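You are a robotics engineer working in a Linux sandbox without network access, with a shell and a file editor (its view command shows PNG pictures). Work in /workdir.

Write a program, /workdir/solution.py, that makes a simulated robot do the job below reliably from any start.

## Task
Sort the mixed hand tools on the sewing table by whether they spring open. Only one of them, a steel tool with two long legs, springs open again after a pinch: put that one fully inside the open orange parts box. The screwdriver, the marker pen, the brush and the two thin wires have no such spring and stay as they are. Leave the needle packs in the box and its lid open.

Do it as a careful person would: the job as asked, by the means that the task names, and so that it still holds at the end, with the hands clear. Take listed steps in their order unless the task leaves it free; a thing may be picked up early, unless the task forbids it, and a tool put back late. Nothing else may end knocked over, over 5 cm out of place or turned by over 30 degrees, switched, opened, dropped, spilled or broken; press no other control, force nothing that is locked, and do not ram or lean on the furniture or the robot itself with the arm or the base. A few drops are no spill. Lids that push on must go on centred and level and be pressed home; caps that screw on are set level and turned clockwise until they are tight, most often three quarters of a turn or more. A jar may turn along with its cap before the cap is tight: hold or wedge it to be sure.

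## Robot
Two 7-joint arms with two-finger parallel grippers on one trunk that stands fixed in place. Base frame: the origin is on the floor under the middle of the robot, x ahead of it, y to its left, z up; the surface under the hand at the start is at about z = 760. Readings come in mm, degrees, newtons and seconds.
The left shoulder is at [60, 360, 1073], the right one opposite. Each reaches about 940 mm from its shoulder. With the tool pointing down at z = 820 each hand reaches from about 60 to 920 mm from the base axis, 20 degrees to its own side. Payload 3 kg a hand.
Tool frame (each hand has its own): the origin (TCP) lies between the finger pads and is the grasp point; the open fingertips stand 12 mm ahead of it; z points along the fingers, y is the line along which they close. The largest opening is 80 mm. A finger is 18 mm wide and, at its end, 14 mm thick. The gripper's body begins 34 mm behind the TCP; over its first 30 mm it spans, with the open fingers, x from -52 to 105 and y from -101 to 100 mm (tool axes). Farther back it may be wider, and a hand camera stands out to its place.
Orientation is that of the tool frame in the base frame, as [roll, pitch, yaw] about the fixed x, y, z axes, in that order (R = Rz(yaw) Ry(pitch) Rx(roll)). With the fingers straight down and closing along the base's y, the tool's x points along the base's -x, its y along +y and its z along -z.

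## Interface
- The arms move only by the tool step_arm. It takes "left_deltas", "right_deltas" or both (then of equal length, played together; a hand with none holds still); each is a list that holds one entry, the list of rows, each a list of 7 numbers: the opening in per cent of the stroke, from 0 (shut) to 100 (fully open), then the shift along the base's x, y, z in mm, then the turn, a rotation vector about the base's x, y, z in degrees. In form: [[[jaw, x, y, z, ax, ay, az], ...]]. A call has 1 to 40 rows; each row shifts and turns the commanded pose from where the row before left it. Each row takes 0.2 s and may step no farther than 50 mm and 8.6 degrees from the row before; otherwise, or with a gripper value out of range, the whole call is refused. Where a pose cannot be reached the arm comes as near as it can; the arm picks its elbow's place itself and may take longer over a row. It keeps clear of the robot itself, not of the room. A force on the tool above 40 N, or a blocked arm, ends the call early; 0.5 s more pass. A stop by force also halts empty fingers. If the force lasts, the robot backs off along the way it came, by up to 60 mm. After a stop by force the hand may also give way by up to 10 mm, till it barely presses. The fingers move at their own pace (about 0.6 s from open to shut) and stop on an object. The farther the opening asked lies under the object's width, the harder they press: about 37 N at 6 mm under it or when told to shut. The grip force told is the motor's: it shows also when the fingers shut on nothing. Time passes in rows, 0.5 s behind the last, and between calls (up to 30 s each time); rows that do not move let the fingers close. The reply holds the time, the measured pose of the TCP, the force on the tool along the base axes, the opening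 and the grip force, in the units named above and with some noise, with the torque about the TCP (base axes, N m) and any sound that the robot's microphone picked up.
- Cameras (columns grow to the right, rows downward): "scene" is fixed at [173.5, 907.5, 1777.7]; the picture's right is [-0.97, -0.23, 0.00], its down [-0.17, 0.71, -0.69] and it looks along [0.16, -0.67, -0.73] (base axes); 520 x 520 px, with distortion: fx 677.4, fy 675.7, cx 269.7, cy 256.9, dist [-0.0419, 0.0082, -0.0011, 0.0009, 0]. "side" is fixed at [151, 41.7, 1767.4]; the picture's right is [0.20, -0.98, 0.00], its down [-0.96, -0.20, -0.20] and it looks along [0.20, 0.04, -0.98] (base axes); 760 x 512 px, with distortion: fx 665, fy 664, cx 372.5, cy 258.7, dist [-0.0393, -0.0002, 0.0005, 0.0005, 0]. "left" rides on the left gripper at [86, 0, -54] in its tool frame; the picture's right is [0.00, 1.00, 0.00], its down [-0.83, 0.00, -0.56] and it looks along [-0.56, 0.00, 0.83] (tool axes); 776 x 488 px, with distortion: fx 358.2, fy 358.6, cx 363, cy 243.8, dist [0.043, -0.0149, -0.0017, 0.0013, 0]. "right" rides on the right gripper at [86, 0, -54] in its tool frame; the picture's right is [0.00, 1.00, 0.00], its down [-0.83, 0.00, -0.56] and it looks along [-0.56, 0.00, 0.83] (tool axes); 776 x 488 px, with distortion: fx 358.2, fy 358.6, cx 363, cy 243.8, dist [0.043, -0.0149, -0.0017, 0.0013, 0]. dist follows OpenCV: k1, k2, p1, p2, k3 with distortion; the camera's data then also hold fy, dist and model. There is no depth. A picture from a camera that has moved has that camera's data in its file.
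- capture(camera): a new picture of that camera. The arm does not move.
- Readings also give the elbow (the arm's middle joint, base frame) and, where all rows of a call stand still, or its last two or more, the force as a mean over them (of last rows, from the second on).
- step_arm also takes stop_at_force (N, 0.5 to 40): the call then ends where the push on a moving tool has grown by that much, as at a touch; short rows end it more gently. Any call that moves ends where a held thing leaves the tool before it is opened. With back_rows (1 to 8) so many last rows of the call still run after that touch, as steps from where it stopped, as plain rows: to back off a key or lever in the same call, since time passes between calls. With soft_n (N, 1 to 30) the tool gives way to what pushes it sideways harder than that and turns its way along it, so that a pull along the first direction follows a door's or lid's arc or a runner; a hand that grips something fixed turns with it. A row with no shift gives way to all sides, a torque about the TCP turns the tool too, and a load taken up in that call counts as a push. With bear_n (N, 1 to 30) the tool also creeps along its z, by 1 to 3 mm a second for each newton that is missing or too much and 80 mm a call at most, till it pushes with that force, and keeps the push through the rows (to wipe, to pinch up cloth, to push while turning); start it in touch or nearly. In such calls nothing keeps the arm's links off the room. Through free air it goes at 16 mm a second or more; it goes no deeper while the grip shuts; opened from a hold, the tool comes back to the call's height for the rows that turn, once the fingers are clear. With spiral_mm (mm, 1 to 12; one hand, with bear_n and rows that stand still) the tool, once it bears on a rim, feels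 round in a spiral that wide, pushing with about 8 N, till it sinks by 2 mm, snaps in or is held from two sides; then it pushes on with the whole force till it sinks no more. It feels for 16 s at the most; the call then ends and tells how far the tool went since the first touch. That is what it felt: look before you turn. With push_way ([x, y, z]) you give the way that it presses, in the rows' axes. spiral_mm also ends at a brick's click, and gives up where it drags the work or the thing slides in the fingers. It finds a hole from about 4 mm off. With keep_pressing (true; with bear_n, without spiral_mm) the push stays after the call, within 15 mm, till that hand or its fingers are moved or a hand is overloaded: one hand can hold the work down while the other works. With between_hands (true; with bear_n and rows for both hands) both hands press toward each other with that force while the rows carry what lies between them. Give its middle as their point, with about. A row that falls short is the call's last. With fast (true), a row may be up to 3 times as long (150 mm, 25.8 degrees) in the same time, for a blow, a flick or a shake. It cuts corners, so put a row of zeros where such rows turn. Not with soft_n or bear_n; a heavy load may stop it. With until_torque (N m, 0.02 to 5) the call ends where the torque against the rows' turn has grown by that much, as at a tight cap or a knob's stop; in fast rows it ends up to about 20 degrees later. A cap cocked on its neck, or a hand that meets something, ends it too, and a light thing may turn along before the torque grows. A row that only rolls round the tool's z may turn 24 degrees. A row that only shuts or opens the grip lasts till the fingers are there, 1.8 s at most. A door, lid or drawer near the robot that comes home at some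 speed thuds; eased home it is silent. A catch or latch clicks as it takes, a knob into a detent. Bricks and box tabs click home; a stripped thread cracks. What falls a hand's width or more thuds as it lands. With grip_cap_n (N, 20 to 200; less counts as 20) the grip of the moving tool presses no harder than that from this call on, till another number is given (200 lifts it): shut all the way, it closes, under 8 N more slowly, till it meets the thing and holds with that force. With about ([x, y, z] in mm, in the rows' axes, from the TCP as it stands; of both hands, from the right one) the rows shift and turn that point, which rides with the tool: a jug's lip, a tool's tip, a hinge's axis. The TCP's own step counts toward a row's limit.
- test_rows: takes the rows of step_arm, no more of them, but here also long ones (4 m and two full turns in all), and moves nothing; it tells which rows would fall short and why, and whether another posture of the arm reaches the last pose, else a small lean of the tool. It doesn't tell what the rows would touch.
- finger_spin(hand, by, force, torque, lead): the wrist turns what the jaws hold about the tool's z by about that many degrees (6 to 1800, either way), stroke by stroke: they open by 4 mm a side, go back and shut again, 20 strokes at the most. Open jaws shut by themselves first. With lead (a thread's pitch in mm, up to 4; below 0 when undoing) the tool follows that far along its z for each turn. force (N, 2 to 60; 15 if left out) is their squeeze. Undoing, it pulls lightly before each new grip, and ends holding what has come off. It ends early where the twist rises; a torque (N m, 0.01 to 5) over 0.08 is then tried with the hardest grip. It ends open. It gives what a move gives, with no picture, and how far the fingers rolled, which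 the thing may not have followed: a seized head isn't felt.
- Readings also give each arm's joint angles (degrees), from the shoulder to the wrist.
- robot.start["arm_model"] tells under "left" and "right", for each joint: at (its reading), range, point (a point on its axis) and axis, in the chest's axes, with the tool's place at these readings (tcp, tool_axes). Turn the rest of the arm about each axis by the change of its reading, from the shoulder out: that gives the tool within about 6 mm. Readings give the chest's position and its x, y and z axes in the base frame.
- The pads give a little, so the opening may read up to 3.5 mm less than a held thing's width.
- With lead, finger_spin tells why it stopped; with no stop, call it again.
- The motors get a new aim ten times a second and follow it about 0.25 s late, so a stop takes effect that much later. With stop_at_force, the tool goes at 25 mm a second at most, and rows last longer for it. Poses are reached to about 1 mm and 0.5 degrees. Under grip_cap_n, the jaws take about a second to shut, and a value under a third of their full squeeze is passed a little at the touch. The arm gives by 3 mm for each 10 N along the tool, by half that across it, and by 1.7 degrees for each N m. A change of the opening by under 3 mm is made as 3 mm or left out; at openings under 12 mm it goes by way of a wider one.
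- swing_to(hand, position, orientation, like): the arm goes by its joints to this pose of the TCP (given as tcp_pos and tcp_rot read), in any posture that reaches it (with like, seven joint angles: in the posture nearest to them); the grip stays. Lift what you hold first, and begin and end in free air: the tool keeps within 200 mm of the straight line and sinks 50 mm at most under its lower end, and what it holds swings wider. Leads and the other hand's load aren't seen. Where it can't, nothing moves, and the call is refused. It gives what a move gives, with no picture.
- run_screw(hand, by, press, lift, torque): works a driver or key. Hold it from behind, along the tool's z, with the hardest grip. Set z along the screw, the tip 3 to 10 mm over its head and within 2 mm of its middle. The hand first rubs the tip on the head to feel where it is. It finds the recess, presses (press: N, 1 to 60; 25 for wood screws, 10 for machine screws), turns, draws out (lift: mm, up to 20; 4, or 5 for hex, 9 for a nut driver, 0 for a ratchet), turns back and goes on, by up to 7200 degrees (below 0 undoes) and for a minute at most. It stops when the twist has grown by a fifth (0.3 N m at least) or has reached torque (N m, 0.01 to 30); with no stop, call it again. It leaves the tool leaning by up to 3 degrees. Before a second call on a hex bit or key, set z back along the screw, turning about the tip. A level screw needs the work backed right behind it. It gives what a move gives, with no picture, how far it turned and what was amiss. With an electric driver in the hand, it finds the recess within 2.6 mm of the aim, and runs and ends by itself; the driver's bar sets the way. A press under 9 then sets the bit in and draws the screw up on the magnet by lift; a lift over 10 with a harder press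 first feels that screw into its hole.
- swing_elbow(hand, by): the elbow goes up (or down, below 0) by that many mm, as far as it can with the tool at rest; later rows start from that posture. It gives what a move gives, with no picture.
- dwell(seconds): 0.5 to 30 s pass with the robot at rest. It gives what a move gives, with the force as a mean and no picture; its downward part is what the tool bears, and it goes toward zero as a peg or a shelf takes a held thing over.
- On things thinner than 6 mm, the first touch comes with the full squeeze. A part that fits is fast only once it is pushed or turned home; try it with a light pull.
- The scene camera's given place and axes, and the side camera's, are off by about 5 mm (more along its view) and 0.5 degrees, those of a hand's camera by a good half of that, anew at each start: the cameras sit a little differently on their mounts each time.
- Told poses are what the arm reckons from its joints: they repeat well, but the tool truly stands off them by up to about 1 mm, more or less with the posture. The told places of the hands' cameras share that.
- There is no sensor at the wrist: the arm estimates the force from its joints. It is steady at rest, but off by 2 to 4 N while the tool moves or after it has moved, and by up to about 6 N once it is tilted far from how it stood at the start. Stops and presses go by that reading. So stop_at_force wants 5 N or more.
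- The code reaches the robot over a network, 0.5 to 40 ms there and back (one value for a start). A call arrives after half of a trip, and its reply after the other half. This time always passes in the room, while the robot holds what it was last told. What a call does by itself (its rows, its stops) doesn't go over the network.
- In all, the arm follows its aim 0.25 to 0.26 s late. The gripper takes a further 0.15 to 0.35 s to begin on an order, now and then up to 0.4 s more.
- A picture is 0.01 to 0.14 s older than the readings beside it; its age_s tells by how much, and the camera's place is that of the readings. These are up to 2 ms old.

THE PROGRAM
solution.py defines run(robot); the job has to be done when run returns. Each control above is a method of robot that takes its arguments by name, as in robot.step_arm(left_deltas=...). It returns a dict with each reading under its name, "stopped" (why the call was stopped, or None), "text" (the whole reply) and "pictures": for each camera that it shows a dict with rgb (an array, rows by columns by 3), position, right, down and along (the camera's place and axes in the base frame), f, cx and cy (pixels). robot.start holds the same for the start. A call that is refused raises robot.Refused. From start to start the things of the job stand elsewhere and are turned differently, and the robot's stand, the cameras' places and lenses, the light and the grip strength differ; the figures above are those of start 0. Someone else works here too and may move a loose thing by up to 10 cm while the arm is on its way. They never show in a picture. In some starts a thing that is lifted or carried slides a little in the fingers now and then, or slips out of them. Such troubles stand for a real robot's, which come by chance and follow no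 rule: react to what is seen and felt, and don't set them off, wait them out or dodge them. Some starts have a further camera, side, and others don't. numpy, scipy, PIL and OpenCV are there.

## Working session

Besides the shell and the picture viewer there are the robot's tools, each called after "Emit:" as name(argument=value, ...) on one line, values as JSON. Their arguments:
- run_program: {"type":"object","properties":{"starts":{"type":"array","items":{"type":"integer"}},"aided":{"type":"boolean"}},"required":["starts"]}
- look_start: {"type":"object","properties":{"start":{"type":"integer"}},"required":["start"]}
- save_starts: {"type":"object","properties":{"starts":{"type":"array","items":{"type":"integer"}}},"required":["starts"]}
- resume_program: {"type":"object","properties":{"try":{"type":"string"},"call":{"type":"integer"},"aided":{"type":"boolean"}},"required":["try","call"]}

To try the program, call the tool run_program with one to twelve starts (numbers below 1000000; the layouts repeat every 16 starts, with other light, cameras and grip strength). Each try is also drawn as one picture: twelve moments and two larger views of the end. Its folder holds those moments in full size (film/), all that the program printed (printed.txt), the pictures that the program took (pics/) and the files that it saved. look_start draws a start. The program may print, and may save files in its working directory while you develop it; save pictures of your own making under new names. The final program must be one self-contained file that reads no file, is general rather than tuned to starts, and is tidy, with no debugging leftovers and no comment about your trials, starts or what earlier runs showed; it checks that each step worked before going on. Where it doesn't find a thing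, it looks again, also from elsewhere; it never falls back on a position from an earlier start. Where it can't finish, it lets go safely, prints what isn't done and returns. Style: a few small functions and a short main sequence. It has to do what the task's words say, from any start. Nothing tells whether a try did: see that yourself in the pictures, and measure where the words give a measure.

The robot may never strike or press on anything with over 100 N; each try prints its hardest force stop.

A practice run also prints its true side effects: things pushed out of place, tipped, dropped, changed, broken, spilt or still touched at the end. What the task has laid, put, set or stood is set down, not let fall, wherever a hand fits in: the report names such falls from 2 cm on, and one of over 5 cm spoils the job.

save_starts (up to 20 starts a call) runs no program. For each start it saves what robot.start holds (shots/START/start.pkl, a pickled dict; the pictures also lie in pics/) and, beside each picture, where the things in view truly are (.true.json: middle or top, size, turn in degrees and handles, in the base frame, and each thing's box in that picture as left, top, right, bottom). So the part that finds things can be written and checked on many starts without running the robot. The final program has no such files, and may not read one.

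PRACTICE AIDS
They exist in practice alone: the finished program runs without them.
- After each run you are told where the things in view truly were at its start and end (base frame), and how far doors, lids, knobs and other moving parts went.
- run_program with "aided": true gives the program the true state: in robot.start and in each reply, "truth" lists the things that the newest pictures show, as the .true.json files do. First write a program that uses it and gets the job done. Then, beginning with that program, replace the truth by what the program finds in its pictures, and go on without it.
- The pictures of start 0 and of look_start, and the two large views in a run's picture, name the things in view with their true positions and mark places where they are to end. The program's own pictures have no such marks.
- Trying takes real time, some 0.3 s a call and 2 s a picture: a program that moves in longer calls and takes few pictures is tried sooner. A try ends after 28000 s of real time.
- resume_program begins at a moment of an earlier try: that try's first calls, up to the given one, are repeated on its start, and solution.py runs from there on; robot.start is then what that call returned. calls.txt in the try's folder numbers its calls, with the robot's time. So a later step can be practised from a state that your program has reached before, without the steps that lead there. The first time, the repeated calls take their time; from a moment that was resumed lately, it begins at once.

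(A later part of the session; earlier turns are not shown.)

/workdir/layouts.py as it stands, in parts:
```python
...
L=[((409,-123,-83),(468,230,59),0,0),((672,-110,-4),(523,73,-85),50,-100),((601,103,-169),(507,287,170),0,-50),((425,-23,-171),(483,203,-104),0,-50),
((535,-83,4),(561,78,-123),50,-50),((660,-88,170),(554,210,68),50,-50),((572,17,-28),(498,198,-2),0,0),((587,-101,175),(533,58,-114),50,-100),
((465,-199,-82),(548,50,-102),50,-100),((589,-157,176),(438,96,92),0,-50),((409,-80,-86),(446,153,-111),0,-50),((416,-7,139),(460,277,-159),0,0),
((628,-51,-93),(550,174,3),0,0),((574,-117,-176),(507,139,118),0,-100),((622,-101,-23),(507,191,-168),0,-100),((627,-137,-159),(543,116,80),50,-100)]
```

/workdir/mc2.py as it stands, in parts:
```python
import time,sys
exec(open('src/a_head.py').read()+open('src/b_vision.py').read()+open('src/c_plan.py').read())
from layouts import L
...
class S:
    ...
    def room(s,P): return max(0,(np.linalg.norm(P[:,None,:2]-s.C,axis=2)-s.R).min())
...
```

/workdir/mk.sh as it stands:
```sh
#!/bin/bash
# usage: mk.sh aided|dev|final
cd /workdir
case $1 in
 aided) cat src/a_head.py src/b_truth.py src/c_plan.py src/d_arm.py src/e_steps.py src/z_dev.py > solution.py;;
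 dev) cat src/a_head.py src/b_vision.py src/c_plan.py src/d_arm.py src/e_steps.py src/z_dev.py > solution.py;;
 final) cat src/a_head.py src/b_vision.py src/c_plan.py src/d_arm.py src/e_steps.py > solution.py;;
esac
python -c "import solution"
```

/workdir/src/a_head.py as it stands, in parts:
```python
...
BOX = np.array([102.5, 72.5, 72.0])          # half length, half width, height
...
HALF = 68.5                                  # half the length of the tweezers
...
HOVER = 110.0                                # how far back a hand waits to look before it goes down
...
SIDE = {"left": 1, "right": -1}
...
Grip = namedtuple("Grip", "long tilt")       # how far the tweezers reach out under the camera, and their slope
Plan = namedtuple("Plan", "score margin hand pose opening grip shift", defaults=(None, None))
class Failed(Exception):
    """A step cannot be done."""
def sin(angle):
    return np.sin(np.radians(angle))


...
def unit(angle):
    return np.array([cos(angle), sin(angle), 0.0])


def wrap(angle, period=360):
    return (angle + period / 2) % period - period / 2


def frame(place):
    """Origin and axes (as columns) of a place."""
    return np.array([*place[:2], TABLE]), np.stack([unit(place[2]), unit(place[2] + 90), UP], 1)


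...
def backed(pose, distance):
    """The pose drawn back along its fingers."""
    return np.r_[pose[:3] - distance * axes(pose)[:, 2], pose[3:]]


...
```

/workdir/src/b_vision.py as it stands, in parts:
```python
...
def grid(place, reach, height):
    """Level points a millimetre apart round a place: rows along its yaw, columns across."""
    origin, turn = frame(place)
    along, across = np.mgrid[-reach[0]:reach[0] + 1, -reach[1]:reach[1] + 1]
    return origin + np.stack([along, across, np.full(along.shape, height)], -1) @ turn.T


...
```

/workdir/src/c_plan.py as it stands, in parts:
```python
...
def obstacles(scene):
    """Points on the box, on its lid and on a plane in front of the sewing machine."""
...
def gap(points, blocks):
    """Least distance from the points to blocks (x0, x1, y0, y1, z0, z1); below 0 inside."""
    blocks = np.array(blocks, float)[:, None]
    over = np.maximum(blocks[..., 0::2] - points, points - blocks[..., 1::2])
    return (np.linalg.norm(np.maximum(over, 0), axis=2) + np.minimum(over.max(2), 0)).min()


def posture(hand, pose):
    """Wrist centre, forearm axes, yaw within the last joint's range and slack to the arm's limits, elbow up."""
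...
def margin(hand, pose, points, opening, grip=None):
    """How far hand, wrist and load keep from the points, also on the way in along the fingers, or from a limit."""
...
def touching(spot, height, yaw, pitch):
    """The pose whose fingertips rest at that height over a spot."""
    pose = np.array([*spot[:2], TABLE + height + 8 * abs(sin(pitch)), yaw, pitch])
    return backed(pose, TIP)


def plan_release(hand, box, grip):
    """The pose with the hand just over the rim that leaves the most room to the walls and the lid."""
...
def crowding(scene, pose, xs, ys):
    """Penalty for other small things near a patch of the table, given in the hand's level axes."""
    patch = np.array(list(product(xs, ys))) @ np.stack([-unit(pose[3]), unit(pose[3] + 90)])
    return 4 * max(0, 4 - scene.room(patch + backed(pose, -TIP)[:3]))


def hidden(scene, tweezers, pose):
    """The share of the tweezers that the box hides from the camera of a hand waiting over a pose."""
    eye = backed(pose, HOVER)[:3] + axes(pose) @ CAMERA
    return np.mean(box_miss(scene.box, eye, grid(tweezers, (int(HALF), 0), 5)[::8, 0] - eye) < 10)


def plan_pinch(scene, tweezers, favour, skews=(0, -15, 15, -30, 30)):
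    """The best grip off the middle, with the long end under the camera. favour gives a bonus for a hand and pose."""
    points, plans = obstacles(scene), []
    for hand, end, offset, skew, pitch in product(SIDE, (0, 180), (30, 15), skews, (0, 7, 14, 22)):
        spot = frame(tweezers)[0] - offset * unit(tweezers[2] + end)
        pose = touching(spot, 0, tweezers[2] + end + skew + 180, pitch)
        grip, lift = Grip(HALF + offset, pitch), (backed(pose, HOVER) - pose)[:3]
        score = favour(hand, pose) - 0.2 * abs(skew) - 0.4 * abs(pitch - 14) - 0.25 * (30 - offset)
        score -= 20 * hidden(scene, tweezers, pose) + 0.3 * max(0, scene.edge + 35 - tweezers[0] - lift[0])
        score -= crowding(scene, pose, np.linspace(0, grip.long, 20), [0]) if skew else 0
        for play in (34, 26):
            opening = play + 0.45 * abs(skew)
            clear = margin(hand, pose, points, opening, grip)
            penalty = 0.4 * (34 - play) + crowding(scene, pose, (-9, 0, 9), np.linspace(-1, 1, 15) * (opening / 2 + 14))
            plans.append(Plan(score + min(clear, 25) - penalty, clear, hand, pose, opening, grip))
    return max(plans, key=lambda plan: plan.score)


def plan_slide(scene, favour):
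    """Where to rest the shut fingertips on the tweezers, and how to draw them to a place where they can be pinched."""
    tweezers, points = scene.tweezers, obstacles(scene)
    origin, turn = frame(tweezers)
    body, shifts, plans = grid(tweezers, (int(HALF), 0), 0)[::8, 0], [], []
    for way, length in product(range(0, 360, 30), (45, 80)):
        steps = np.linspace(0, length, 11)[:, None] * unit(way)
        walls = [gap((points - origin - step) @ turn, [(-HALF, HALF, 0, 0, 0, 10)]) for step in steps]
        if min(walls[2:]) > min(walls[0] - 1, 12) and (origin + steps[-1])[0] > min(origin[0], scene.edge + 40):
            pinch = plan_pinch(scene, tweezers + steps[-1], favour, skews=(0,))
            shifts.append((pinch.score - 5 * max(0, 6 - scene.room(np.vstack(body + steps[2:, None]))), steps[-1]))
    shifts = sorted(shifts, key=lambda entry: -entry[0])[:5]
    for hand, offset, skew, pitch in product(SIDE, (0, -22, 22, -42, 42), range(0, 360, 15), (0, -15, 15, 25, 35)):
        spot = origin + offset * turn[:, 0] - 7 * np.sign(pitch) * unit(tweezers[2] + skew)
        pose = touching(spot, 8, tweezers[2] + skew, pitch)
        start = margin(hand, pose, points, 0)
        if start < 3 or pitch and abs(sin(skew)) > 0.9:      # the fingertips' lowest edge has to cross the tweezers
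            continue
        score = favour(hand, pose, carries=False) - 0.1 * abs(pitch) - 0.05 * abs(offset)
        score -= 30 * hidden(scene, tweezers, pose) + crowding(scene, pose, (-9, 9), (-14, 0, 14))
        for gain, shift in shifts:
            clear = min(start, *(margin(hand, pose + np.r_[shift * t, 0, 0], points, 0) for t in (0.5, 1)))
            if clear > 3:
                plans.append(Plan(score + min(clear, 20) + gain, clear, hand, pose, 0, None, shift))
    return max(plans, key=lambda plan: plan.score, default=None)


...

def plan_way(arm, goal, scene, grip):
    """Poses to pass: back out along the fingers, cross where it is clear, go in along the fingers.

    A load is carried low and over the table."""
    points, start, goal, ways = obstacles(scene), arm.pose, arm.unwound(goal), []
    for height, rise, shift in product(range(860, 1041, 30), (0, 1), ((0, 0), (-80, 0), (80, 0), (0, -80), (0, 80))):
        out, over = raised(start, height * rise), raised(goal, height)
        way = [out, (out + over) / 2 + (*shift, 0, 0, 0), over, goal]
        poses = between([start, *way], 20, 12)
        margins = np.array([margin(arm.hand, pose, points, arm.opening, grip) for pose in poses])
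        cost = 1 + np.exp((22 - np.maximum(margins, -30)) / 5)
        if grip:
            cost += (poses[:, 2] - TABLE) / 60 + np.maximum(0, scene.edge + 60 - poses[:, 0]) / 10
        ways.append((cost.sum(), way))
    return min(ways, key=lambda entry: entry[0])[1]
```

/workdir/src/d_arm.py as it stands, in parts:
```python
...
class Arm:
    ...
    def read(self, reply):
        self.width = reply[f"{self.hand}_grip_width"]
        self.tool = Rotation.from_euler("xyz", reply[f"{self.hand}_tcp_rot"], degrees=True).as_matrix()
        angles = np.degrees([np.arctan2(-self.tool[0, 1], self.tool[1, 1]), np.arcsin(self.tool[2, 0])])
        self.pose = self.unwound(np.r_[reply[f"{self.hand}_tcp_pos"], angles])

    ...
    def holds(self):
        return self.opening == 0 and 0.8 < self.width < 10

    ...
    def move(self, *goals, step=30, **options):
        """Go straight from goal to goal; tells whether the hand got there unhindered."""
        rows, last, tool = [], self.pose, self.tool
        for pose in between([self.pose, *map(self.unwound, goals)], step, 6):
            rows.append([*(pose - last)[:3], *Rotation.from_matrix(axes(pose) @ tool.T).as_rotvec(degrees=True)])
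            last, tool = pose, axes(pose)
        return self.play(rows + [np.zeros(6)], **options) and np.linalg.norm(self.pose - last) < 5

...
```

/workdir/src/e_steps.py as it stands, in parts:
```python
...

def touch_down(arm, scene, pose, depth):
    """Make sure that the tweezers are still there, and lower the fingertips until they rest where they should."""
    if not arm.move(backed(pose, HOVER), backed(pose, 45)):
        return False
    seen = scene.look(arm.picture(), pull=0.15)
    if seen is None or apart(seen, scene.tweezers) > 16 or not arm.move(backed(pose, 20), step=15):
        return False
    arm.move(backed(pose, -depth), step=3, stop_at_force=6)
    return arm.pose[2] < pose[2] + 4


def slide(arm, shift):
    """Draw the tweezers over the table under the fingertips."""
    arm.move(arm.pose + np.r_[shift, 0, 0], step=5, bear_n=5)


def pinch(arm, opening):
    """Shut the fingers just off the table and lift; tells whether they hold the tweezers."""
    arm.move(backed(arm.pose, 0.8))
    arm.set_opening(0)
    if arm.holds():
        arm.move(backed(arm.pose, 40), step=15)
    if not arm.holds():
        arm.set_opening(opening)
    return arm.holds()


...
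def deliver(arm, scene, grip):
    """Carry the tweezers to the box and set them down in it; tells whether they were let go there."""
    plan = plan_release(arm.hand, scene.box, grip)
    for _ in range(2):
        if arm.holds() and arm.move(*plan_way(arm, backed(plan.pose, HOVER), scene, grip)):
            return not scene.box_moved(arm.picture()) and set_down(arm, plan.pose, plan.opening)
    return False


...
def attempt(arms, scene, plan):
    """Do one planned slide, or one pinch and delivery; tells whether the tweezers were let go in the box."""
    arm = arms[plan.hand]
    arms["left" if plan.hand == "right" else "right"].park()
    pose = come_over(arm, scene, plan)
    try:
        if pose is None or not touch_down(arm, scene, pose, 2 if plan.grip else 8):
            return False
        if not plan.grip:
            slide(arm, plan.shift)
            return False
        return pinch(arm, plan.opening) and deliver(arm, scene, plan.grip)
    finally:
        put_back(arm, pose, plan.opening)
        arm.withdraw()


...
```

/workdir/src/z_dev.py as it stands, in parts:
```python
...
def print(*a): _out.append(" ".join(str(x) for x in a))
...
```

```bash
cd /workdir && python - <<'EOF'
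c=open('src/c_plan.py').read()
i=c.index("def plan_slide"); j=c.index("def plan_way")
c=c[:i]+'''def free_shifts(scene, favour):
    """Shifts of the tweezers that keep off the box and the table's edge, each with how well they can be pinched then."""
    tweezers, points = scene.tweezers, obstacles(scene)
    (origin, turn), body = frame(tweezers), grid(tweezers, (int(HALF), 0), 0)[::8, 0]
    for way, length in product(range(0, 360, 30), (45, 80)):
        steps = np.linspace(0, length, 11)[:, None] * unit(way)
        walls = [gap((points - origin - step) @ turn, [(-HALF, HALF, 0, 0, 0, 10)]) for step in steps]
        if min(walls[2:]) > min(walls[0] - 1, 12) and (origin + steps[-1])[0] > min(origin[0], scene.edge + 40):
            pinch = plan_pinch(scene, tweezers + steps[-1], favour, skews=(0,))
            yield pinch.score - 5 * max(0, 6 - scene.room(np.vstack(body + steps[2:, None]))), steps[-1]


def plan_slide(scene, favour):
    """Where to rest the shut fingertips on the tweezers, and how to draw them to a place where they can be pinched."""
    tweezers, points, starts, plans = scene.tweezers, obstacles(scene), [], []
    for hand, offset, skew, pitch in product(SIDE, (0, -26, 26, -52, 52), range(0, 360, 15), (0, -15, 15, 25, 35, 43)):
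        spot = frame(tweezers)[0] + offset * unit(tweezers[2]) - 9 * np.sign(pitch) * unit(tweezers[2] + skew)
        pose = touching(spot, 8, tweezers[2] + skew, pitch)
        score = favour(hand, pose, carries=False) - 0.12 * abs(pitch) - 0.06 * abs(offset) - 30 * hidden(scene, tweezers, pose)
        score -= 5 * (pitch != 0 and abs(sin(skew)) > 0.9)       # the fingertips' lowest edge had best cross the tweezers
        starts.append(Plan(score, margin(hand, pose, points, 0), hand, pose, 0, None))
    starts.sort(key=lambda start: start.score + comfort(start.margin))
    for start, (gain, shift) in product(starts[-40:], sorted(free_shifts(scene, favour), key=lambda entry: entry[0])[-6:]):
        poses = start.pose + np.linspace(0, 1, 4)[:, None] * np.r_[shift, 0, 0]
        clear = min(margin(start.hand, pose, points, 0) for pose in poses)
        low = np.linspace(-80 if start.pose[4] > 30 else -9, 9, 8)       # a steep hand's back comes near the table
        penalty = max(crowding(scene, pose, low, (-15, 0, 15)) for pose in poses)
        plans.append(start._replace(score=start.score + comfort(clear) + gain - penalty, margin=clear, shift=shift))
    return max(plans, key=lambda plan: plan.score, default=None)


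def choose(scene, tried):
    """Plan a pinch, or a slide where the tweezers lie too near something for that."""
    at_box = {hand: 3 * min(plan_release(hand, scene.box, Grip(HALF + 30, 14)).margin - 7, 0) for hand in SIDE}

    def favour(hand, pose, carries=True):
        repeats = sum(plan.hand == hand and np.linalg.norm(wrap(plan.pose - pose)) < 14 for plan in tried)
        return carries * at_box[hand] - 6 * repeats + min(0, posture(hand, backed(pose, HOVER))[3])

    plan = plan_pinch(scene, scene.tweezers, favour)
    if plan.score < 8 and sum(earlier.grip is None for earlier in tried) < 7:
        slide = plan_slide(scene, favour)
        if slide and slide.score > plan.score + 10:
            plan = slide
    if plan.margin < -4:
        raise Failed("no hand fits in at the tweezers")
    return plan


'''+c[j:]
c=c.replace('''def hidden(scene''','''def comfort(clear):
    """What a margin is worth: nothing more beyond 25 mm, and most where it is tight."""
    return min(clear, 25) + 2 * min(clear - 8, 0)


def hidden(scene''')
c=c.replace("Plan(score + min(clear, 25) - penalty, clear","Plan(score + comfort(clear) - penalty, clear")
open('src/c_plan.py','w').write(c)
e=open('src/e_steps.py').read()
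e=e.replace("def touch_down(arm, scene, pose, depth):","def touch_down(arm, scene, pose):").replace("backed(pose, -depth)","backed(pose, -8)").replace("pose, 2 if plan.grip else 8)","pose)")
e=e.replace("backed(arm.pose, 0.8)","backed(arm.pose, 0.5)").replace("step=5, bear_n=5)","step=5, bear_n=5, push_way=[0, 0, -1])")
e=e.replace('''    plan = plan_release(arm.hand, scene.box, grip)
    for _ in range(2):
        if arm.holds() and arm.move(*plan_way(arm, backed(plan.pose, HOVER), scene, grip)):''','''    plan, drooping = plan_release(arm.hand, scene.box, grip), Grip(grip.long, grip.tilt + 15)
    for _ in range(2):
        if arm.holds() and arm.move(*plan_way(arm, backed(plan.pose, HOVER), scene, drooping)):''')
open('src/e_steps.py','w').write(e)
EOF
./mk.sh dev; cat > mc3.py <<'EOF'
from mc2 import *
import sys
seed=int(sys.argv[1]); rng=np.random.default_rng(seed); lay=eval(sys.argv[2]); moved=int(sys.argv[3])
for i in lay:
    tw,box,dx,dy=L[i]
    while True:
        t=np.array(tw,float)+(np.r_[rng.uniform(30,100)*unit(rng.uniform(0,360))[:2],rng.uniform(-27,27)] if moved else 0)
        sc=S(t,box,dx,dy); o,tn=frame(t); body=grid(t,(68,0),0)[::8,0]
        inside=(abs((body-frame(sc.box)[0])@frame(sc.box)[1])[:,:2]<BOX[:2]+8).all(1).any()
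        if not inside and sc.room(body)>2 and body[:,0].min()>sc.edge-10 and body[:,0].max()<sc.edge+340: break
    sc.box=sc.box+rng.normal(0,1,3)*(2.5,2.5,0.5); sc.tweezers=sc.tweezers+rng.normal(0,1,3)*(3,3,1.5)+(0,4,0)
    tried=[]; s=f"{i} {t}"
    try:
        for k in range(6):
            p=choose(sc,tried); tried.append(p); s+=f" | {'P' if p.grip else 'S'}{p.hand[0]} s{p.score:.0f} m{p.margin:.0f} p{p.pose[4]:.0f}"
            if p.grip: break
            sc.tweezers=sc.tweezers+p.shift*0.85
    except Failed: s+=' FAILED'
    print(s,flush=True)
EOF
(python mc3.py 1 "[7]*8+[4]*3+[8]*3+[2]*2+[0]*2" 0 > v/m1.txt &  python mc3.py 2 "[7,4,8,2,1]*4" 1 > v/m2.txt; wait); cat v/m1.txt v/m2.txt
```

```text
7 [ 587. -101.  175.] | Sl s15 m11 p25 | Pr s18 m24 p14
7 [ 587. -101.  175.] | Sr s11 m7 p-15 | Pr s17 m24 p14
7 [ 587. -101.  175.] | Sr s10 m14 p43 | Pr s19 m26 p14
7 [ 587. -101.  175.] | Sr s1 m5 p-15 | Pr s16 m22 p14
7 [ 587. -101.  175.] | Sr s4 m11 p43 | Pr s15 m21 p14
7 [ 587. -101.  175.] | Sr s-1 m5 p-15 | Pr s15 m29 p14
7 [ 587. -101.  175.] | Sr s13 m8 p-15 | Pr s17 m24 p14
7 [ 587. -101.  175.] | Sr s10 m7 p-15 | Pr s17 m24 p14
4 [535. -83.   4.] | Sl s36 m24 p25 | Pl s12 m16 p22
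4 [535. -83.   4.] | Sl s37 m25 p25 | Pl s9 m16 p22
4 [535. -83.   4.] | Sl s36 m24 p25 | Pl s12 m16 p22
8 [ 465. -199.  -82.] | Pr s24 m31 p14
8 [ 465. -199.  -82.] | Pr s9 m31 p14
8 [ 465. -199.  -82.] | Pr s9 m31 p14
2 [ 601.  103. -169.] | Sl s33 m24 p43 | Pl s17 m23 p14
2 [ 601.  103. -169.] | Sl s29 m34 p43 | Pl s16 m26 p22
0 [ 409. -123.  -83.] | Pr s15 m33 p14
0 [ 409. -123.  -83.] | Pl s9 m69 p14
7 [ 558. -122.  187.] | Sl s42 m23 p25 | Pl s25 m25 p14
4 [608. -98.  14.] | Sr s15 m10 p25 | Pl s15 m21 p22
8 [ 430. -188.  -83.] | Pl s18 m51 p14
2 [ 527.   76. -194.] | Pr s8 m21 p14
1 [579. -77. -14.] | Sr s46 m25 p35 | Pr s25 m25 p14
7 [545. -85. 164.] | Sl s-8 m6 p25 | Pr s18 m24 p14
4 [494. -71.  13.] | Sl s40 m32 p35 | Pl s23 m32 p14
8 [ 464. -163.  -75.] | Pr s18 m24 p7
2 [ 585.   36. -186.] | Pr s13 m27 p7
1 [670. -66.  -6.] | Sr s19 m10 p-15 | Pr s16 m34 p0
7 [ 569. -153.  153.] | Pr s25 m25 p14
4 [ 595. -138.  -17.] | Pr s14 m17 p14
8 [ 533. -243.  -94.] | Pr s9 m39 p14
2 [ 551.  107. -148.] | Sr s47 m26 p-15 | Pl s25 m29 p14
1 [ 607. -167.  -16.] | Pr s22 m45 p7
7 [ 676. -126.  157.] | Sr s28 m23 p43 | Pr s12 m21 p0
4 [ 497. -110.    1.] | Pl s22 m28 p14
8 [ 441. -222.  -82.] | Pr s18 m27 p14
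2 [ 530.   38. -187.] | Pl s22 m34 p14
1 [629. -86. -17.] | Sr s43 m21 p0 | Pr s25 m29 p14
```

```bash
cd /workdir && sed -i 's/return 4 \* max(0, 4 - scene.room/return 6 * max(0, 4 - scene.room/' src/c_plan.py && ./mk.sh dev
```

```text
(no output)
```

Emit:
run_program(starts=[55,71,87,66,72,61,62,63], aided=true)

```text
start 55: the program ran to its end; ended at 269 s after 102 calls; force stops 0; side effects: none; picture: runs/014_start55/film.png
truly, at the start (base frame, mm): tweezers middle [586.0, -101.0, 764.0], turned 175.0 degrees; parts box middle [533.0, 58.0, 796.0], turned -114.0 degrees; parts box lid middle [628.0, 15.0, 901.0], turned to 115.0 degrees (shut 0.0, open 115.0); lamp head middle [852.0, -122.0, 1086.0], turned to 0.0 degrees (shut -50.0, open 50.0); needle pack middle [550.0, 105.0, 767.0], turned -110.0 degrees; right needle tension knob middle [858.0, -231.0, 937.0], turned to 0.0 degrees (shut -120.0, open 120.0); left needle tension knob middle [858.0, -199.0, 937.0], turned to 0.0 degrees (shut -120.0, open 120.0); upper looper tension knob middle [858.0, -263.0, 937.0], turned to 0.0 degrees (shut -120.0, open 120.0); lower looper tension knob middle [858.0, -295.0, 937.0], turned to 0.0 degrees (shut -120.0, open 120.0); needle pack middle [533.0, 58.0, 767.0], turned -102.0 degrees; marker pen middle [500.0, -250.0, 769.0], turned -90.0 degrees; threading wire middle [631.0, -252.0, 762.0], turned -90.0 degrees; needle pack middle [516.0, 11.0, 767.0], turned -94.0 degrees; tweezers arm middle [589.0, -96.0, 764.0], turned to -0.0 degrees (shut 0.0, open 4.0); machine thread middle [908.0, -385.0, 1065.0]; needle magnet middle [904.0, -365.0, 988.0], turned -70.0 degrees
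truly, at the end (base frame, mm): tweezers middle [531.0, 56.0, 773.0], turned -160.0 degrees; parts box middle [533.0, 58.0, 796.0], turned -114.0 degrees; parts box lid middle [628.0, 15.0, 901.0], turned to 115.0 degrees (shut 0.0, open 115.0); tweezers arm middle [533.0, 57.0, 779.0], turned to -0.0 degrees (shut 0.0, open 4.0); needle pack middle [533.0, 58.0, 767.0], turned -102.0 degrees; needle pack middle [550.0, 105.0, 767.0], turned -110.0 degrees; needle pack middle [516.0, 11.0, 767.0], turned -94.0 degrees; lamp head middle [852.0, -122.0, 1086.0], turned to 0.0 degrees (shut -50.0, open 50.0); collar middle [833.0, -19.0, 802.0], its own corners [[818.0, 7.0, 761.0], [801.0, -64.0, 771.0], [868.0, -66.0, 826.0], [888.0, 24.0, 763.0]], 67% lying open; left needle tension knob middle [858.0, -199.0, 937.0], turned to 0.0 degrees (shut -120.0, open 120.0); needle bar middle [891.0, -116.0, 876.0], slid to 0.0 (shut 0.0, open 20.0); right needle tension knob middle [858.0, -231.0, 937.0], turned to 0.0 degrees (shut -120.0, open 120.0); marker pen middle [500.0, -250.0, 769.0], turned -90.0 degrees; cross screwdriver middle [580.0, -500.0, 775.0], turned -90.0 degrees; threading wire middle [631.0, -252.0, 762.0], turned -90.0 degrees
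truly, parts that move: parts box lid turns from 0 (shut) to 115 (open) degrees: 115 at the start, 115 to 115 on the way, 115 at the end; lamp head turns from -50 (shut) to 50 (open) degrees: 0 at the start, 0 to 0 on the way, 0 at the end; right needle tension knob turns from -120 (shut) to 120 (open) degrees: 0 at the start, 0 to 0 on the way, 0 at the end; left needle tension knob turns from -120 (shut) to 120 (open) degrees: 0 at the start, 0 to 0 on the way, 0 at the end; upper looper tension knob turns from -120 (shut) to 120 (open) degrees: 0 at the start, 0 to 0 on the way, 0 at the end; lower looper tension knob turns from -120 (shut) to 120 (open) degrees: 0 at the start, 0 to 0 on the way, 0 at the end; tweezers arm turns from 0 (shut) to 4 (open) degrees: -0 at the start, -0 to 4.3 on the way, -0 at the end; looper cover turns from 0 (shut) to 80 (open) degrees: -0 at the start, -0 to -0 on the way, -0 at the end

start 71: the program ran to its end; ended at 174 s after 70 calls; force stops 0; side effects: none; picture: runs/014_start71/film.png
truly, at the start (base frame, mm): tweezers middle [586.0, -101.0, 764.0], turned 175.0 degrees; parts box middle [533.0, 58.0, 796.0], turned -114.0 degrees; lamp head middle [852.0, -122.0, 1086.0], turned to 0.0 degrees (shut -50.0, open 50.0); parts box lid middle [628.0, 15.0, 901.0], turned to 115.0 degrees (shut 0.0, open 115.0); upper looper tension knob middle [858.0, -263.0, 937.0], turned to 0.0 degrees (shut -120.0, open 120.0); lower looper tension knob middle [858.0, -295.0, 937.0], turned to 0.0 degrees (shut -120.0, open 120.0); right needle tension knob middle [858.0, -231.0, 937.0], turned to 0.0 degrees (shut -120.0, open 120.0); left needle tension knob middle [858.0, -199.0, 937.0], turned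 to 0.0 degrees (shut -120.0, open 120.0); machine thread middle [908.0, -385.0, 1065.0]; needle magnet middle [904.0, -365.0, 988.0], turned -70.0 degrees; lamp neck middle [947.0, -232.0, 1052.0], turned to 0.0 degrees (shut -25.0, open 70.0); machine thread middle [942.0, -357.0, 1065.0]; needle pack middle [550.0, 105.0, 767.0], turned -110.0 degrees; threading wire middle [631.0, -252.0, 762.0], turned -90.0 degrees; marker pen middle [500.0, -250.0, 769.0], turned -90.0 degrees; lint brush middle [630.0, -367.0, 763.0], turned -20.0 degrees
truly, at the end (base frame, mm): tweezers middle [529.0, 46.0, 773.0], turned 13.0 degrees; parts box middle [533.0, 58.0, 796.0], turned -114.0 degrees; parts box lid middle [628.0, 15.0, 901.0], turned to 115.0 degrees (shut 0.0, open 115.0); tweezers arm middle [526.0, 45.0, 779.0], turned to -0.0 degrees (shut 0.0, open 4.0); needle pack middle [533.0, 58.0, 767.0], turned -102.0 degrees; needle pack middle [550.0, 105.0, 767.0], turned -110.0 degrees; needle pack middle [516.0, 11.0, 767.0], turned -94.0 degrees; lamp head middle [852.0, -122.0, 1086.0], turned to 0.0 degrees (shut -50.0, open 50.0); collar middle [833.0, -19.0, 802.0], its own corners [[818.0, 7.0, 761.0], [801.0, -64.0, 771.0], [868.0, -66.0, 826.0], [888.0, 24.0, 763.0]], 67% lying open; left needle tension knob middle [858.0, -199.0, 937.0], turned to 0.0 degrees (shut -120.0, open 120.0); needle bar middle [891.0, -116.0, 876.0], slid to 0.0 (shut 0.0, open 20.0); cross screwdriver middle [580.0, -500.0, 775.0], turned -90.0 degrees; foot pressure screw middle [958.0, -110.0, 1006.0], turned to 0.0 degrees (shut -180.0, open 180.0); right needle tension knob middle [858.0, -231.0, 937.0], turned to 0.0 degrees (shut -120.0, open 120.0); marker pen middle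 [500.0, -250.0, 769.0], turned -90.0 degrees
truly, parts that move: lamp head turns from -50 (shut) to 50 (open) degrees: 0 at the start, 0 to 0 on the way, 0 at the end; parts box lid turns from 0 (shut) to 115 (open) degrees: 115 at the start, 115 to 115 on the way, 115 at the end; upper looper tension knob turns from -120 (shut) to 120 (open) degrees: 0 at the start, 0 to 0 on the way, 0 at the end; lower looper tension knob turns from -120 (shut) to 120 (open) degrees: 0 at the start, 0 to 0 on the way, 0 at the end; right needle tension knob turns from -120 (shut) to 120 (open) degrees: 0 at the start, 0 to 0 on the way, 0 at the end; left needle tension knob turns from -120 (shut) to 120 (open) degrees: 0 at the start, 0 to 0 on the way, 0 at the end; lamp neck turns from -25 (shut) to 70 (open) degrees: 0 at the start, 0 to 0 on the way, 0 at the end; tweezers arm turns from 0 (shut) to 4 (open) degrees: -0 at the start, -0 to 4.3 on the way, -0 at the end

start 87: the program ran to its end; ended at 139 s after 50 calls; force stops 0; side effects: none; picture: runs/014_start87/film.png
truly, at the start (base frame, mm): tweezers middle [586.0, -101.0, 764.0], turned 175.0 degrees; parts box middle [533.0, 58.0, 796.0], turned -114.0 degrees; parts box lid middle [628.0, 15.0, 901.0], turned to 115.0 degrees (shut 0.0, open 115.0); needle pack middle [550.0, 105.0, 767.0], turned -110.0 degrees; needle pack middle [533.0, 58.0, 767.0], turned -102.0 degrees; marker pen middle [500.0, -250.0, 769.0], turned -90.0 degrees; needle pack middle [516.0, 11.0, 767.0], turned -94.0 degrees; tweezers arm middle [589.0, -96.0, 764.0], turned to -0.0 degrees (shut 0.0, open 4.0); shirt front piece middle [865.0, 180.0, 763.0], its own corners [[741.0, 299.0, 763.0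], [775.0, 67.0, 763.0], [1031.0, 117.0, 761.0], [927.0, 272.0, 765.0]], 100% lying open; threading wire middle [631.0, -252.0, 762.0], turned -90.0 degrees; collar middle [833.0, -19.0, 802.0], its own corners [[818.0, 7.0, 761.0], [801.0, -64.0, 771.0], [868.0, -66.0, 826.0], [888.0, 24.0, 763.0]], 67% lying open; left needle tension knob middle [858.0, -199.0, 937.0], turned to 0.0 degrees (shut -120.0, open 120.0); right needle tension knob middle [858.0, -231.0, 937.0], turned to 0.0 degrees (shut -120.0, open 120.0); upper looper tension knob middle [858.0, -263.0, 937.0], turned to 0.0 degrees (shut -120.0, open 120.0); lower looper tension knob middle [858.0, -295.0, 937.0], turned to 0.0 degrees (shut -120.0, open 120.0); lint brush middle [630.0, -367.0, 763.0], turned -20.0 degrees
truly, at the end (base frame, mm): tweezers middle [526.0, 64.0, 773.0], turned 25.0 degrees; parts box middle [533.0, 58.0, 796.0], turned -114.0 degrees; parts box lid middle [628.0, 15.0, 901.0], turned to 115.0 degrees (shut 0.0, open 115.0); tweezers arm middle [524.0, 63.0, 779.0], turned to -0.0 degrees (shut 0.0, open 4.0); needle pack middle [533.0, 58.0, 767.0], turned -103.0 degrees; needle pack middle [550.0, 105.0, 767.0], turned -110.0 degrees; needle pack middle [516.0, 11.0, 767.0], turned -94.0 degrees; collar middle [833.0, -19.0, 802.0], its own corners [[818.0, 7.0, 761.0], [801.0, -64.0, 771.0], [868.0, -66.0, 826.0], [888.0, 24.0, 763.0]], 67% lying open; left needle tension knob middle [858.0, -199.0, 937.0], turned to 0.0 degrees (shut -120.0, open 120.0); needle bar middle [891.0, -116.0, 876.0], slid to 0.0 (shut 0.0, open 20.0); right needle tension knob middle [858.0, -231.0, 937.0], turned to 0.0 degrees (shut -120.0, open 120.0); cross screwdriver middle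 [580.0, -500.0, 775.0], turned -90.0 degrees; marker pen middle [500.0, -250.0, 769.0], turned -90.0 degrees; threading wire middle [631.0, -252.0, 762.0], turned -90.0 degrees
truly, parts that move: parts box lid turns from 0 (shut) to 115 (open) degrees: 115 at the start, 115 to 115 on the way, 115 at the end; tweezers arm turns from 0 (shut) to 4 (open) degrees: -0 at the start, -0 to 4.3 on the way, -0 at the end; left needle tension knob turns from -120 (shut) to 120 (open) degrees: 0 at the start, 0 to 0 on the way, 0 at the end; right needle tension knob turns from -120 (shut) to 120 (open) degrees: 0 at the start, 0 to 0 on the way, 0 at the end; upper looper tension knob turns from -120 (shut) to 120 (open) degrees: 0 at the start, 0 to 0 on the way, 0 at the end; lower looper tension knob turns from -120 (shut) to 120 (open) degrees: 0 at the start, 0 to 0 on the way, 0 at the end; looper cover turns from 0 (shut) to 80 (open) degrees: -0 at the start, -0 to -0 on the way, -0 at the end; minus key slides from 0 (shut) to 2 (open) mm: -0 at the start, -0 to -0 on the way, -0 at the end

start 66: the program ran to its end; ended at 101 s after 40 calls; force stops 0; side effects: none; picture: runs/014_start66/film.png
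truly, at the start (base frame, mm): tweezers middle [601.0, 103.0, 764.0], turned -169.0 degrees; parts box middle [507.0, 287.0, 796.0], turned 170.0 degrees; parts box lid middle [489.0, 184.0, 901.0], turned to 115.0 degrees (shut 0.0, open 115.0); needle pack middle [457.0, 292.0, 767.0], turned -170.0 degrees; needle pack middle [507.0, 287.0, 767.0], turned -178.0 degrees; needle pack middle [557.0, 282.0, 767.0], turned 174.0 degrees; tweezers arm middle [602.0, 109.0, 764.0], turned to -0.0 degrees (shut 0.0, open 4.0); marker pen middle [450.0, -200.0, 769.0], turned -90.0 degrees; left needle tension knob middle [808.0, -149.0, 937.0], turned to 0.0 degrees (shut -120.0, open 120.0); threading wire middle [581.0, -202.0, 762.0], turned -90.0 degrees; right needle tension knob middle [808.0, -181.0, 937.0], turned to 0.0 degrees (shut -120.0, open 120.0); collar middle [783.0, 31.0, 802.0], its own corners [[768.0, 57.0, 761.0], [751.0, -14.0, 771.0], [818.0, -16.0, 826.0], [838.0, 74.0, 763.0]], 67% lying open; upper looper tension knob middle [808.0, -213.0, 937.0], turned to 0.0 degrees (shut -120.0, open 120.0); needle bar middle [841.0, -66.0, 876.0], slid to 0.0 (shut 0.0, open 20.0); elastic roll middle [688.0, -226.0, 766.0], turned -90.0 degrees; cloth trimming middle [772.0, -118.0, 766.0]
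truly, at the end (base frame, mm): tweezers middle [501.0, 292.0, 775.0], turned 39.0 degrees; parts box middle [507.0, 287.0, 796.0], turned 170.0 degrees; parts box lid middle [489.0, 184.0, 901.0], turned to 115.0 degrees (shut 0.0, open 115.0); tweezers arm middle [503.0, 287.0, 775.0], turned to -0.0 degrees (shut 0.0, open 4.0); needle pack middle [507.0, 287.0, 767.0], turned -178.0 degrees; needle pack middle [557.0, 282.0, 767.0], turned 174.0 degrees; needle pack middle [457.0, 292.0, 767.0], turned -170.0 degrees; shirt front piece middle [815.0, 230.0, 763.0], its own corners [[691.0, 349.0, 763.0], [725.0, 117.0, 763.0], [981.0, 167.0, 761.0], [877.0, 322.0, 765.0]], 100% lying open; cross screwdriver middle [530.0, -450.0, 775.0], turned -90.0 degrees
truly, parts that move: parts box lid turns from 0 (shut) to 115 (open) degrees: 115 at the start, 115 to 115 on the way, 115 at the end; tweezers arm turns from 0 (shut) to 4 (open) degrees: -0 at the start, -0 to 4.4 on the way, -0 at the end; left needle tension knob turns from -120 (shut) to 120 (open) degrees: 0 at the start, 0 to 0 on the way, 0 at the end; right needle tension knob turns from -120 (shut) to 120 (open) degrees: 0 at the start, 0 to 0 on the way, 0 at the end; upper looper tension knob turns from -120 (shut) to 120 (open) degrees: 0 at the start, 0 to 0 on the way, 0 at the end; needle bar slides from 0 (shut) to 20 (open) mm: 0 at the start, 0 to 0 on the way, 0 at the end; looper cover turns from 0 (shut) to 80 (open) degrees: -0 at the start, -0 to -0 on the way, -0 at the end; lower looper tension knob turns from -120 (shut) to 120 (open) degrees: 0 at the start, 0 to 0 on the way, 0 at the end

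start 72: the program ran to its end; ended at 87 s after 36 calls; force stops 0; side effects: none; picture: runs/014_start72/film.png
truly, at the start (base frame, mm): tweezers middle [465.0, -199.0, 764.0], turned -82.0 degrees; parts box middle [548.0, 50.0, 796.0], turned -102.0 degrees; parts box lid middle [650.0, 28.0, 901.0], turned to 115.0 degrees (shut 0.0, open 115.0); marker pen middle [500.0, -250.0, 769.0], turned -90.0 degrees; lint brush middle [630.0, -367.0, 763.0], turned -20.0 degrees; threading wire middle [631.0, -252.0, 762.0], turned -90.0 degrees; tweezers arm middle [459.0, -197.0, 764.0], turned to -0.0 degrees (shut 0.0, open 4.0); cross screwdriver middle [580.0, -500.0, 775.0], turned -90.0 degrees; lower looper tension knob middle [858.0, -295.0, 937.0], turned to 0.0 degrees (shut -120.0, open 120.0); upper looper tension knob middle [858.0, -263.0, 937.0], turned to 0.0 degrees (shut -120.0, open 120.0); lamp head middle [852.0, -122.0, 1086.0], turned to 0.0 degrees (shut -50.0, open 50.0); needle pack middle [555.0, 100.0, 767.0], turned -98.0 degrees; right needle tension knob middle [858.0, -231.0, 937.0], turned to 0.0 degrees (shut -120.0, open 120.0); elastic roll middle [738.0, -276.0, 766.0], turned -90.0 degrees; needle pack middle [548.0, 50.0, 767.0], turned -90.0 degrees; left needle tension knob middle [858.0, -199.0, 937.0], turned to 0.0 degrees (shut -120.0, open 120.0)
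truly, at the end (base frame, mm): tweezers middle [546.0, 63.0, 773.0], turned 39.0 degrees; parts box middle [548.0, 50.0, 796.0], turned -102.0 degrees; parts box lid middle [650.0, 28.0, 901.0], turned to 115.0 degrees (shut 0.0, open 115.0); tweezers arm middle [544.0, 61.0, 779.0], turned to -0.0 degrees (shut 0.0, open 4.0); needle pack middle [548.0, 50.0, 767.0], turned -90.0 degrees; needle pack middle [555.0, 100.0, 767.0], turned -98.0 degrees; needle pack middle [541.0, 0.0, 767.0], turned -82.0 degrees; lamp head middle [852.0, -122.0, 1086.0], turned to 0.0 degrees (shut -50.0, open 50.0); collar middle [833.0, -19.0, 802.0], its own corners [[818.0, 7.0, 761.0], [801.0, -64.0, 771.0], [868.0, -66.0, 826.0], [888.0, 25.0, 763.0]], 67% lying open; left needle tension knob middle [858.0, -199.0, 937.0], turned to 0.0 degrees (shut -120.0, open 120.0); needle bar middle [891.0, -116.0, 876.0], slid to 0.0 (shut 0.0, open 20.0); right needle tension knob middle [858.0, -231.0, 937.0], turned to 0.0 degrees (shut -120.0, open 120.0); marker pen middle [500.0, -250.0, 769.0], turned -90.0 degrees; cross screwdriver middle [580.0, -500.0, 775.0], turned -90.0 degrees; threading wire middle [631.0, -252.0, 762.0], turned -90.0 degrees; shirt front piece middle [865.0, 180.0, 763.0], its own corners [[741.0, 299.0, 763.0], [775.0, 68.0, 763.0], [1031.0, 118.0, 761.0], [927.0, 272.0, 765.0]], 100% lying open
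truly, parts that move: parts box lid turns from 0 (shut) to 115 (open) degrees: 115 at the start, 115 to 115 on the way, 115 at the end; tweezers arm turns from 0 (shut) to 4 (open) degrees: -0 at the start, -0 to 4.3 on the way, -0 at the end; lower looper tension knob turns from -120 (shut) to 120 (open) degrees: 0 at the start, 0 to 0 on the way, 0 at the end; upper looper tension knob turns from -120 (shut) to 120 (open) degrees: 0 at the start, 0 to 0 on the way, 0 at the end; lamp head turns from -50 (shut) to 50 (open) degrees: 0 at the start, 0 to 0 on the way, 0 at the end; right needle tension knob turns from -120 (shut) to 120 (open) degrees: 0 at the start, 0 to 0 on the way, 0 at the end; left needle tension knob turns from -120 (shut) to 120 (open) degrees: 0 at the start, 0 to 0 on the way, 0 at the end; lamp neck turns from -25 (shut) to 70 (open) degrees: 0 at the start, 0 to 0 on the way, 0 at the end

start 61: the program ran to its end; ended at 85 s after 42 calls; force stops 0; side effects: none; picture: runs/014_start61/film.png
truly, at the start (base frame, mm): tweezers middle [574.0, -117.0, 764.0], turned -176.0 degrees; parts box middle [507.0, 139.0, 796.0], turned 118.0 degrees; parts box lid middle [415.0, 90.0, 901.0], turned to 115.0 degrees (shut 0.0, open 115.0); lower looper tension knob middle [808.0, -295.0, 937.0], turned to 0.0 degrees (shut -120.0, open 120.0); upper looper tension knob middle [808.0, -263.0, 937.0], turned to 0.0 degrees (shut -120.0, open 120.0); lamp head middle [802.0, -122.0, 1086.0], turned to 0.0 degrees (shut -50.0, open 50.0); right needle tension knob middle [808.0, -231.0, 937.0], turned to 0.0 degrees (shut -120.0, open 120.0); machine thread middle [858.0, -385.0, 1065.0]; left needle tension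 knob middle [808.0, -199.0, 937.0], turned to 0.0 degrees (shut -120.0, open 120.0); needle magnet middle [854.0, -365.0, 988.0], turned -70.0 degrees; machine thread middle [892.0, -357.0, 1065.0]; needle pack middle [481.0, 181.0, 767.0], turned 138.0 degrees; lamp neck middle [897.0, -232.0, 1052.0], turned to 0.0 degrees (shut -25.0, open 70.0); needle pack middle [507.0, 139.0, 767.0], turned 130.0 degrees; machine thread middle [930.0, -297.0, 1075.0]; needle pack middle [533.0, 96.0, 767.0], turned 122.0 degrees
truly, at the end (base frame, mm): tweezers middle [500.0, 135.0, 775.0], turned 164.0 degrees; parts box middle [507.0, 139.0, 796.0], turned 118.0 degrees; parts box lid middle [415.0, 90.0, 901.0], turned to 115.0 degrees (shut 0.0, open 115.0); tweezers arm middle [504.0, 140.0, 775.0], turned to -0.0 degrees (shut 0.0, open 4.0); needle pack middle [507.0, 139.0, 767.0], turned 130.0 degrees; needle pack middle [533.0, 96.0, 767.0], turned 122.0 degrees; needle pack middle [481.0, 181.0, 767.0], turned 138.0 degrees; lamp head middle [802.0, -122.0, 1086.0], turned to 0.0 degrees (shut -50.0, open 50.0); collar middle [783.0, -19.0, 802.0], its own corners [[768.0, 7.0, 761.0], [751.0, -64.0, 771.0], [818.0, -66.0, 826.0], [838.0, 24.0, 763.0]], 67% lying open; cross screwdriver middle [530.0, -500.0, 775.0], turned -90.0 degrees; shirt front piece middle [815.0, 180.0, 763.0], its own corners [[691.0, 299.0, 763.0], [725.0, 67.0, 763.0], [981.0, 117.0, 761.0], [877.0, 272.0, 765.0]], 100% lying open
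truly, parts that move: parts box lid turns from 0 (shut) to 115 (open) degrees: 115 at the start, 115 to 115 on the way, 115 at the end; lower looper tension knob turns from -120 (shut) to 120 (open) degrees: 0 at the start, 0 to 0 on the way, 0 at the end; upper looper tension knob turns from -120 (shut) to 120 (open) degrees: 0 at the start, 0 to 0 on the way, 0 at the end; lamp head turns from -50 (shut) to 50 (open) degrees: 0 at the start, 0 to 0 on the way, 0 at the end; right needle tension knob turns from -120 (shut) to 120 (open) degrees: 0 at the start, 0 to 0 on the way, 0 at the end; left needle tension knob turns from -120 (shut) to 120 (open) degrees: 0 at the start, 0 to 0 on the way, 0 at the end; lamp neck turns from -25 (shut) to 70 (open) degrees: 0 at the start, 0 to 0 on the way, 0 at the end; looper cover turns from 0 (shut) to 80 (open) degrees: -0 at the start, -0 to -0 on the way, -0 at the end

start 62: the program ran to its end; ended at 137 s after 53 calls; force stops 0; side effects: none; picture: runs/014_start62/film.png
truly, at the start (base frame, mm): tweezers middle [622.0, -101.0, 764.0], turned -23.0 degrees; parts box middle [507.0, 191.0, 796.0], turned -168.0 degrees; lamp head middle [802.0, -122.0, 1086.0], turned to 0.0 degrees (shut -50.0, open 50.0); left needle tension knob middle [808.0, -199.0, 937.0], turned to 0.0 degrees (shut -120.0, open 120.0); right needle tension knob middle [808.0, -231.0, 937.0], turned to 0.0 degrees (shut -120.0, open 120.0); upper looper tension knob middle [808.0, -263.0, 937.0], turned to 0.0 degrees (shut -120.0, open 120.0); lower looper tension knob middle [808.0, -295.0, 937.0], turned to 0.0 degrees (shut -120.0, open 120.0); lamp neck middle [897.0, -232.0, 1052.0], turned to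 0.0 degrees (shut -25.0, open 70.0); needle magnet middle [854.0, -365.0, 988.0], turned -70.0 degrees; machine thread middle [858.0, -385.0, 1065.0]; looper cover middle [817.0, -234.0, 845.0], turned to -0.0 degrees (shut 0.0, open 80.0); foot pressure screw middle [908.0, -110.0, 1006.0], turned to 0.0 degrees (shut -180.0, open 180.0); needle bar middle [841.0, -116.0, 876.0], slid to 0.0 (shut 0.0, open 20.0); oil plug middle [924.0, -205.0, 996.0], turned -90.0 degrees; machine thread middle [892.0, -357.0, 1065.0]; machine thread middle [930.0, -297.0, 1075.0]
truly, at the end (base frame, mm): tweezers middle [499.0, 187.0, 774.0], turned -39.0 degrees; parts box middle [507.0, 191.0, 796.0], turned -168.0 degrees; parts box lid middle [528.0, 89.0, 901.0], turned to 115.0 degrees (shut 0.0, open 115.0); tweezers arm middle [496.0, 188.0, 779.0], turned to -0.0 degrees (shut 0.0, open 4.0); needle pack middle [507.0, 191.0, 767.0], turned -156.0 degrees; needle pack middle [555.0, 204.0, 767.0], turned -164.0 degrees; needle pack middle [459.0, 177.0, 767.0], turned -148.0 degrees; lamp head middle [802.0, -122.0, 1086.0], turned to 0.0 degrees (shut -50.0, open 50.0); cross screwdriver middle [530.0, -500.0, 775.0], turned -90.0 degrees; shirt front piece middle [815.0, 180.0, 763.0], its own corners [[691.0, 299.0, 763.0], [725.0, 67.0, 763.0], [981.0, 117.0, 761.0], [877.0, 272.0, 765.0]], 100% lying open; collar middle [783.0, -19.0, 802.0], its own corners [[768.0, 7.0, 761.0], [751.0, -64.0, 771.0], [818.0, -66.0, 826.0], [838.0, 24.0, 763.0]], 67% lying open
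truly, parts that move: lamp head turns from -50 (shut) to 50 (open) degrees: 0 at the start, 0 to 0 on the way, 0 at the end; left needle tension knob turns from -120 (shut) to 120 (open) degrees: 0 at the start, 0 to 0 on the way, 0 at the end; right needle tension knob turns from -120 (shut) to 120 (open) degrees: 0 at the start, 0 to 0 on the way, 0 at the end; upper looper tension knob turns from -120 (shut) to 120 (open) degrees: 0 at the start, 0 to 0 on the way, 0 at the end; lower looper tension knob turns from -120 (shut) to 120 (open) degrees: 0 at the start, 0 to 0 on the way, 0 at the end; lamp neck turns from -25 (shut) to 70 (open) degrees: 0 at the start, 0 to 0 on the way, 0 at the end; looper cover turns from 0 (shut) to 80 (open) degrees: -0 at the start, -0 to -0 on the way, -0 at the end; foot pressure screw turns from -180 (shut) to 180 (open) degrees: 0 at the start, 0 to 0 on the way, 0 at the end

start 63: the program ran to its end; ended at 82 s after 36 calls; force stops 0; side effects: none; picture: runs/014_start63/film.png
truly, at the start (base frame, mm): tweezers middle [627.0, -137.0, 764.0], turned -159.0 degrees; parts box middle [543.0, 116.0, 796.0], turned 80.0 degrees; parts box lid middle [440.0, 134.0, 901.0], turned to 115.0 degrees (shut 0.0, open 115.0); lamp head middle [852.0, -122.0, 1086.0], turned to 0.0 degrees (shut -50.0, open 50.0); needle pack middle [548.0, 166.0, 767.0], turned 100.0 degrees; upper looper tension knob middle [858.0, -263.0, 937.0], turned to 0.0 degrees (shut -120.0, open 120.0); right needle tension knob middle [858.0, -231.0, 937.0], turned to 0.0 degrees (shut -120.0, open 120.0); lower looper tension knob middle [858.0, -295.0, 937.0], turned to 0.0 degrees (shut -120.0, open 120.0); left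 needle tension knob middle [858.0, -199.0, 937.0], turned to 0.0 degrees (shut -120.0, open 120.0); needle pack middle [543.0, 116.0, 767.0], turned 92.0 degrees; machine thread middle [908.0, -385.0, 1065.0]; marker pen middle [500.0, -250.0, 769.0], turned -90.0 degrees; threading wire middle [631.0, -252.0, 762.0], turned -90.0 degrees; needle magnet middle [904.0, -365.0, 988.0], turned -70.0 degrees; lamp neck middle [947.0, -232.0, 1052.0], turned to 0.0 degrees (shut -25.0, open 70.0); lint brush middle [630.0, -367.0, 763.0], turned -20.0 degrees
truly, at the end (base frame, mm): tweezers middle [546.0, 106.0, 778.0], turned 34.0 degrees; parts box middle [543.0, 116.0, 796.0], turned 80.0 degrees; parts box lid middle [440.0, 134.0, 901.0], turned to 115.0 degrees (shut 0.0, open 115.0); tweezers arm middle [545.0, 105.0, 772.0], turned to -0.0 degrees (shut 0.0, open 4.0); needle pack middle [543.0, 116.0, 767.0], turned 92.0 degrees; needle pack middle [548.0, 166.0, 767.0], turned 100.0 degrees; needle pack middle [538.0, 66.0, 767.0], turned 84.0 degrees; lamp head middle [852.0, -122.0, 1086.0], turned to 0.0 degrees (shut -50.0, open 50.0); collar middle [833.0, -19.0, 802.0], its own corners [[818.0, 7.0, 761.0], [801.0, -64.0, 771.0], [868.0, -66.0, 826.0], [888.0, 24.0, 763.0]], 67% lying open; shirt front piece middle [865.0, 180.0, 763.0], its own corners [[741.0, 299.0, 763.0], [775.0, 67.0, 763.0], [1031.0, 117.0, 761.0], [927.0, 272.0, 765.0]], 100% lying open; cross screwdriver middle [580.0, -500.0, 775.0], turned -90.0 degrees; needle bar middle [891.0, -116.0, 876.0], slid to 0.0 (shut 0.0, open 20.0)
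truly, parts that move: parts box lid turns from 0 (shut) to 115 (open) degrees: 115 at the start, 115 to 115 on the way, 115 at the end; lamp head turns from -50 (shut) to 50 (open) degrees: 0 at the start, 0 to 0 on the way, 0 at the end; upper looper tension knob turns from -120 (shut) to 120 (open) degrees: 0 at the start, 0 to 0 on the way, 0 at the end; right needle tension knob turns from -120 (shut) to 120 (open) degrees: 0 at the start, 0 to 0 on the way, 0 at the end; lower looper tension knob turns from -120 (shut) to 120 (open) degrees: 0 at the start, 0 to 0 on the way, 0 at the end; left needle tension knob turns from -120 (shut) to 120 (open) degrees: 0 at the start, 0 to 0 on the way, 0 at the end; lamp neck turns from -25 (shut) to 70 (open) degrees: 0 at the start, 0 to 0 on the way, 0 at the end; tweezers arm turns from 0 (shut) to 4 (open) degrees: -0 at the start, -0 to 4.4 on the way, -0 at the end
```

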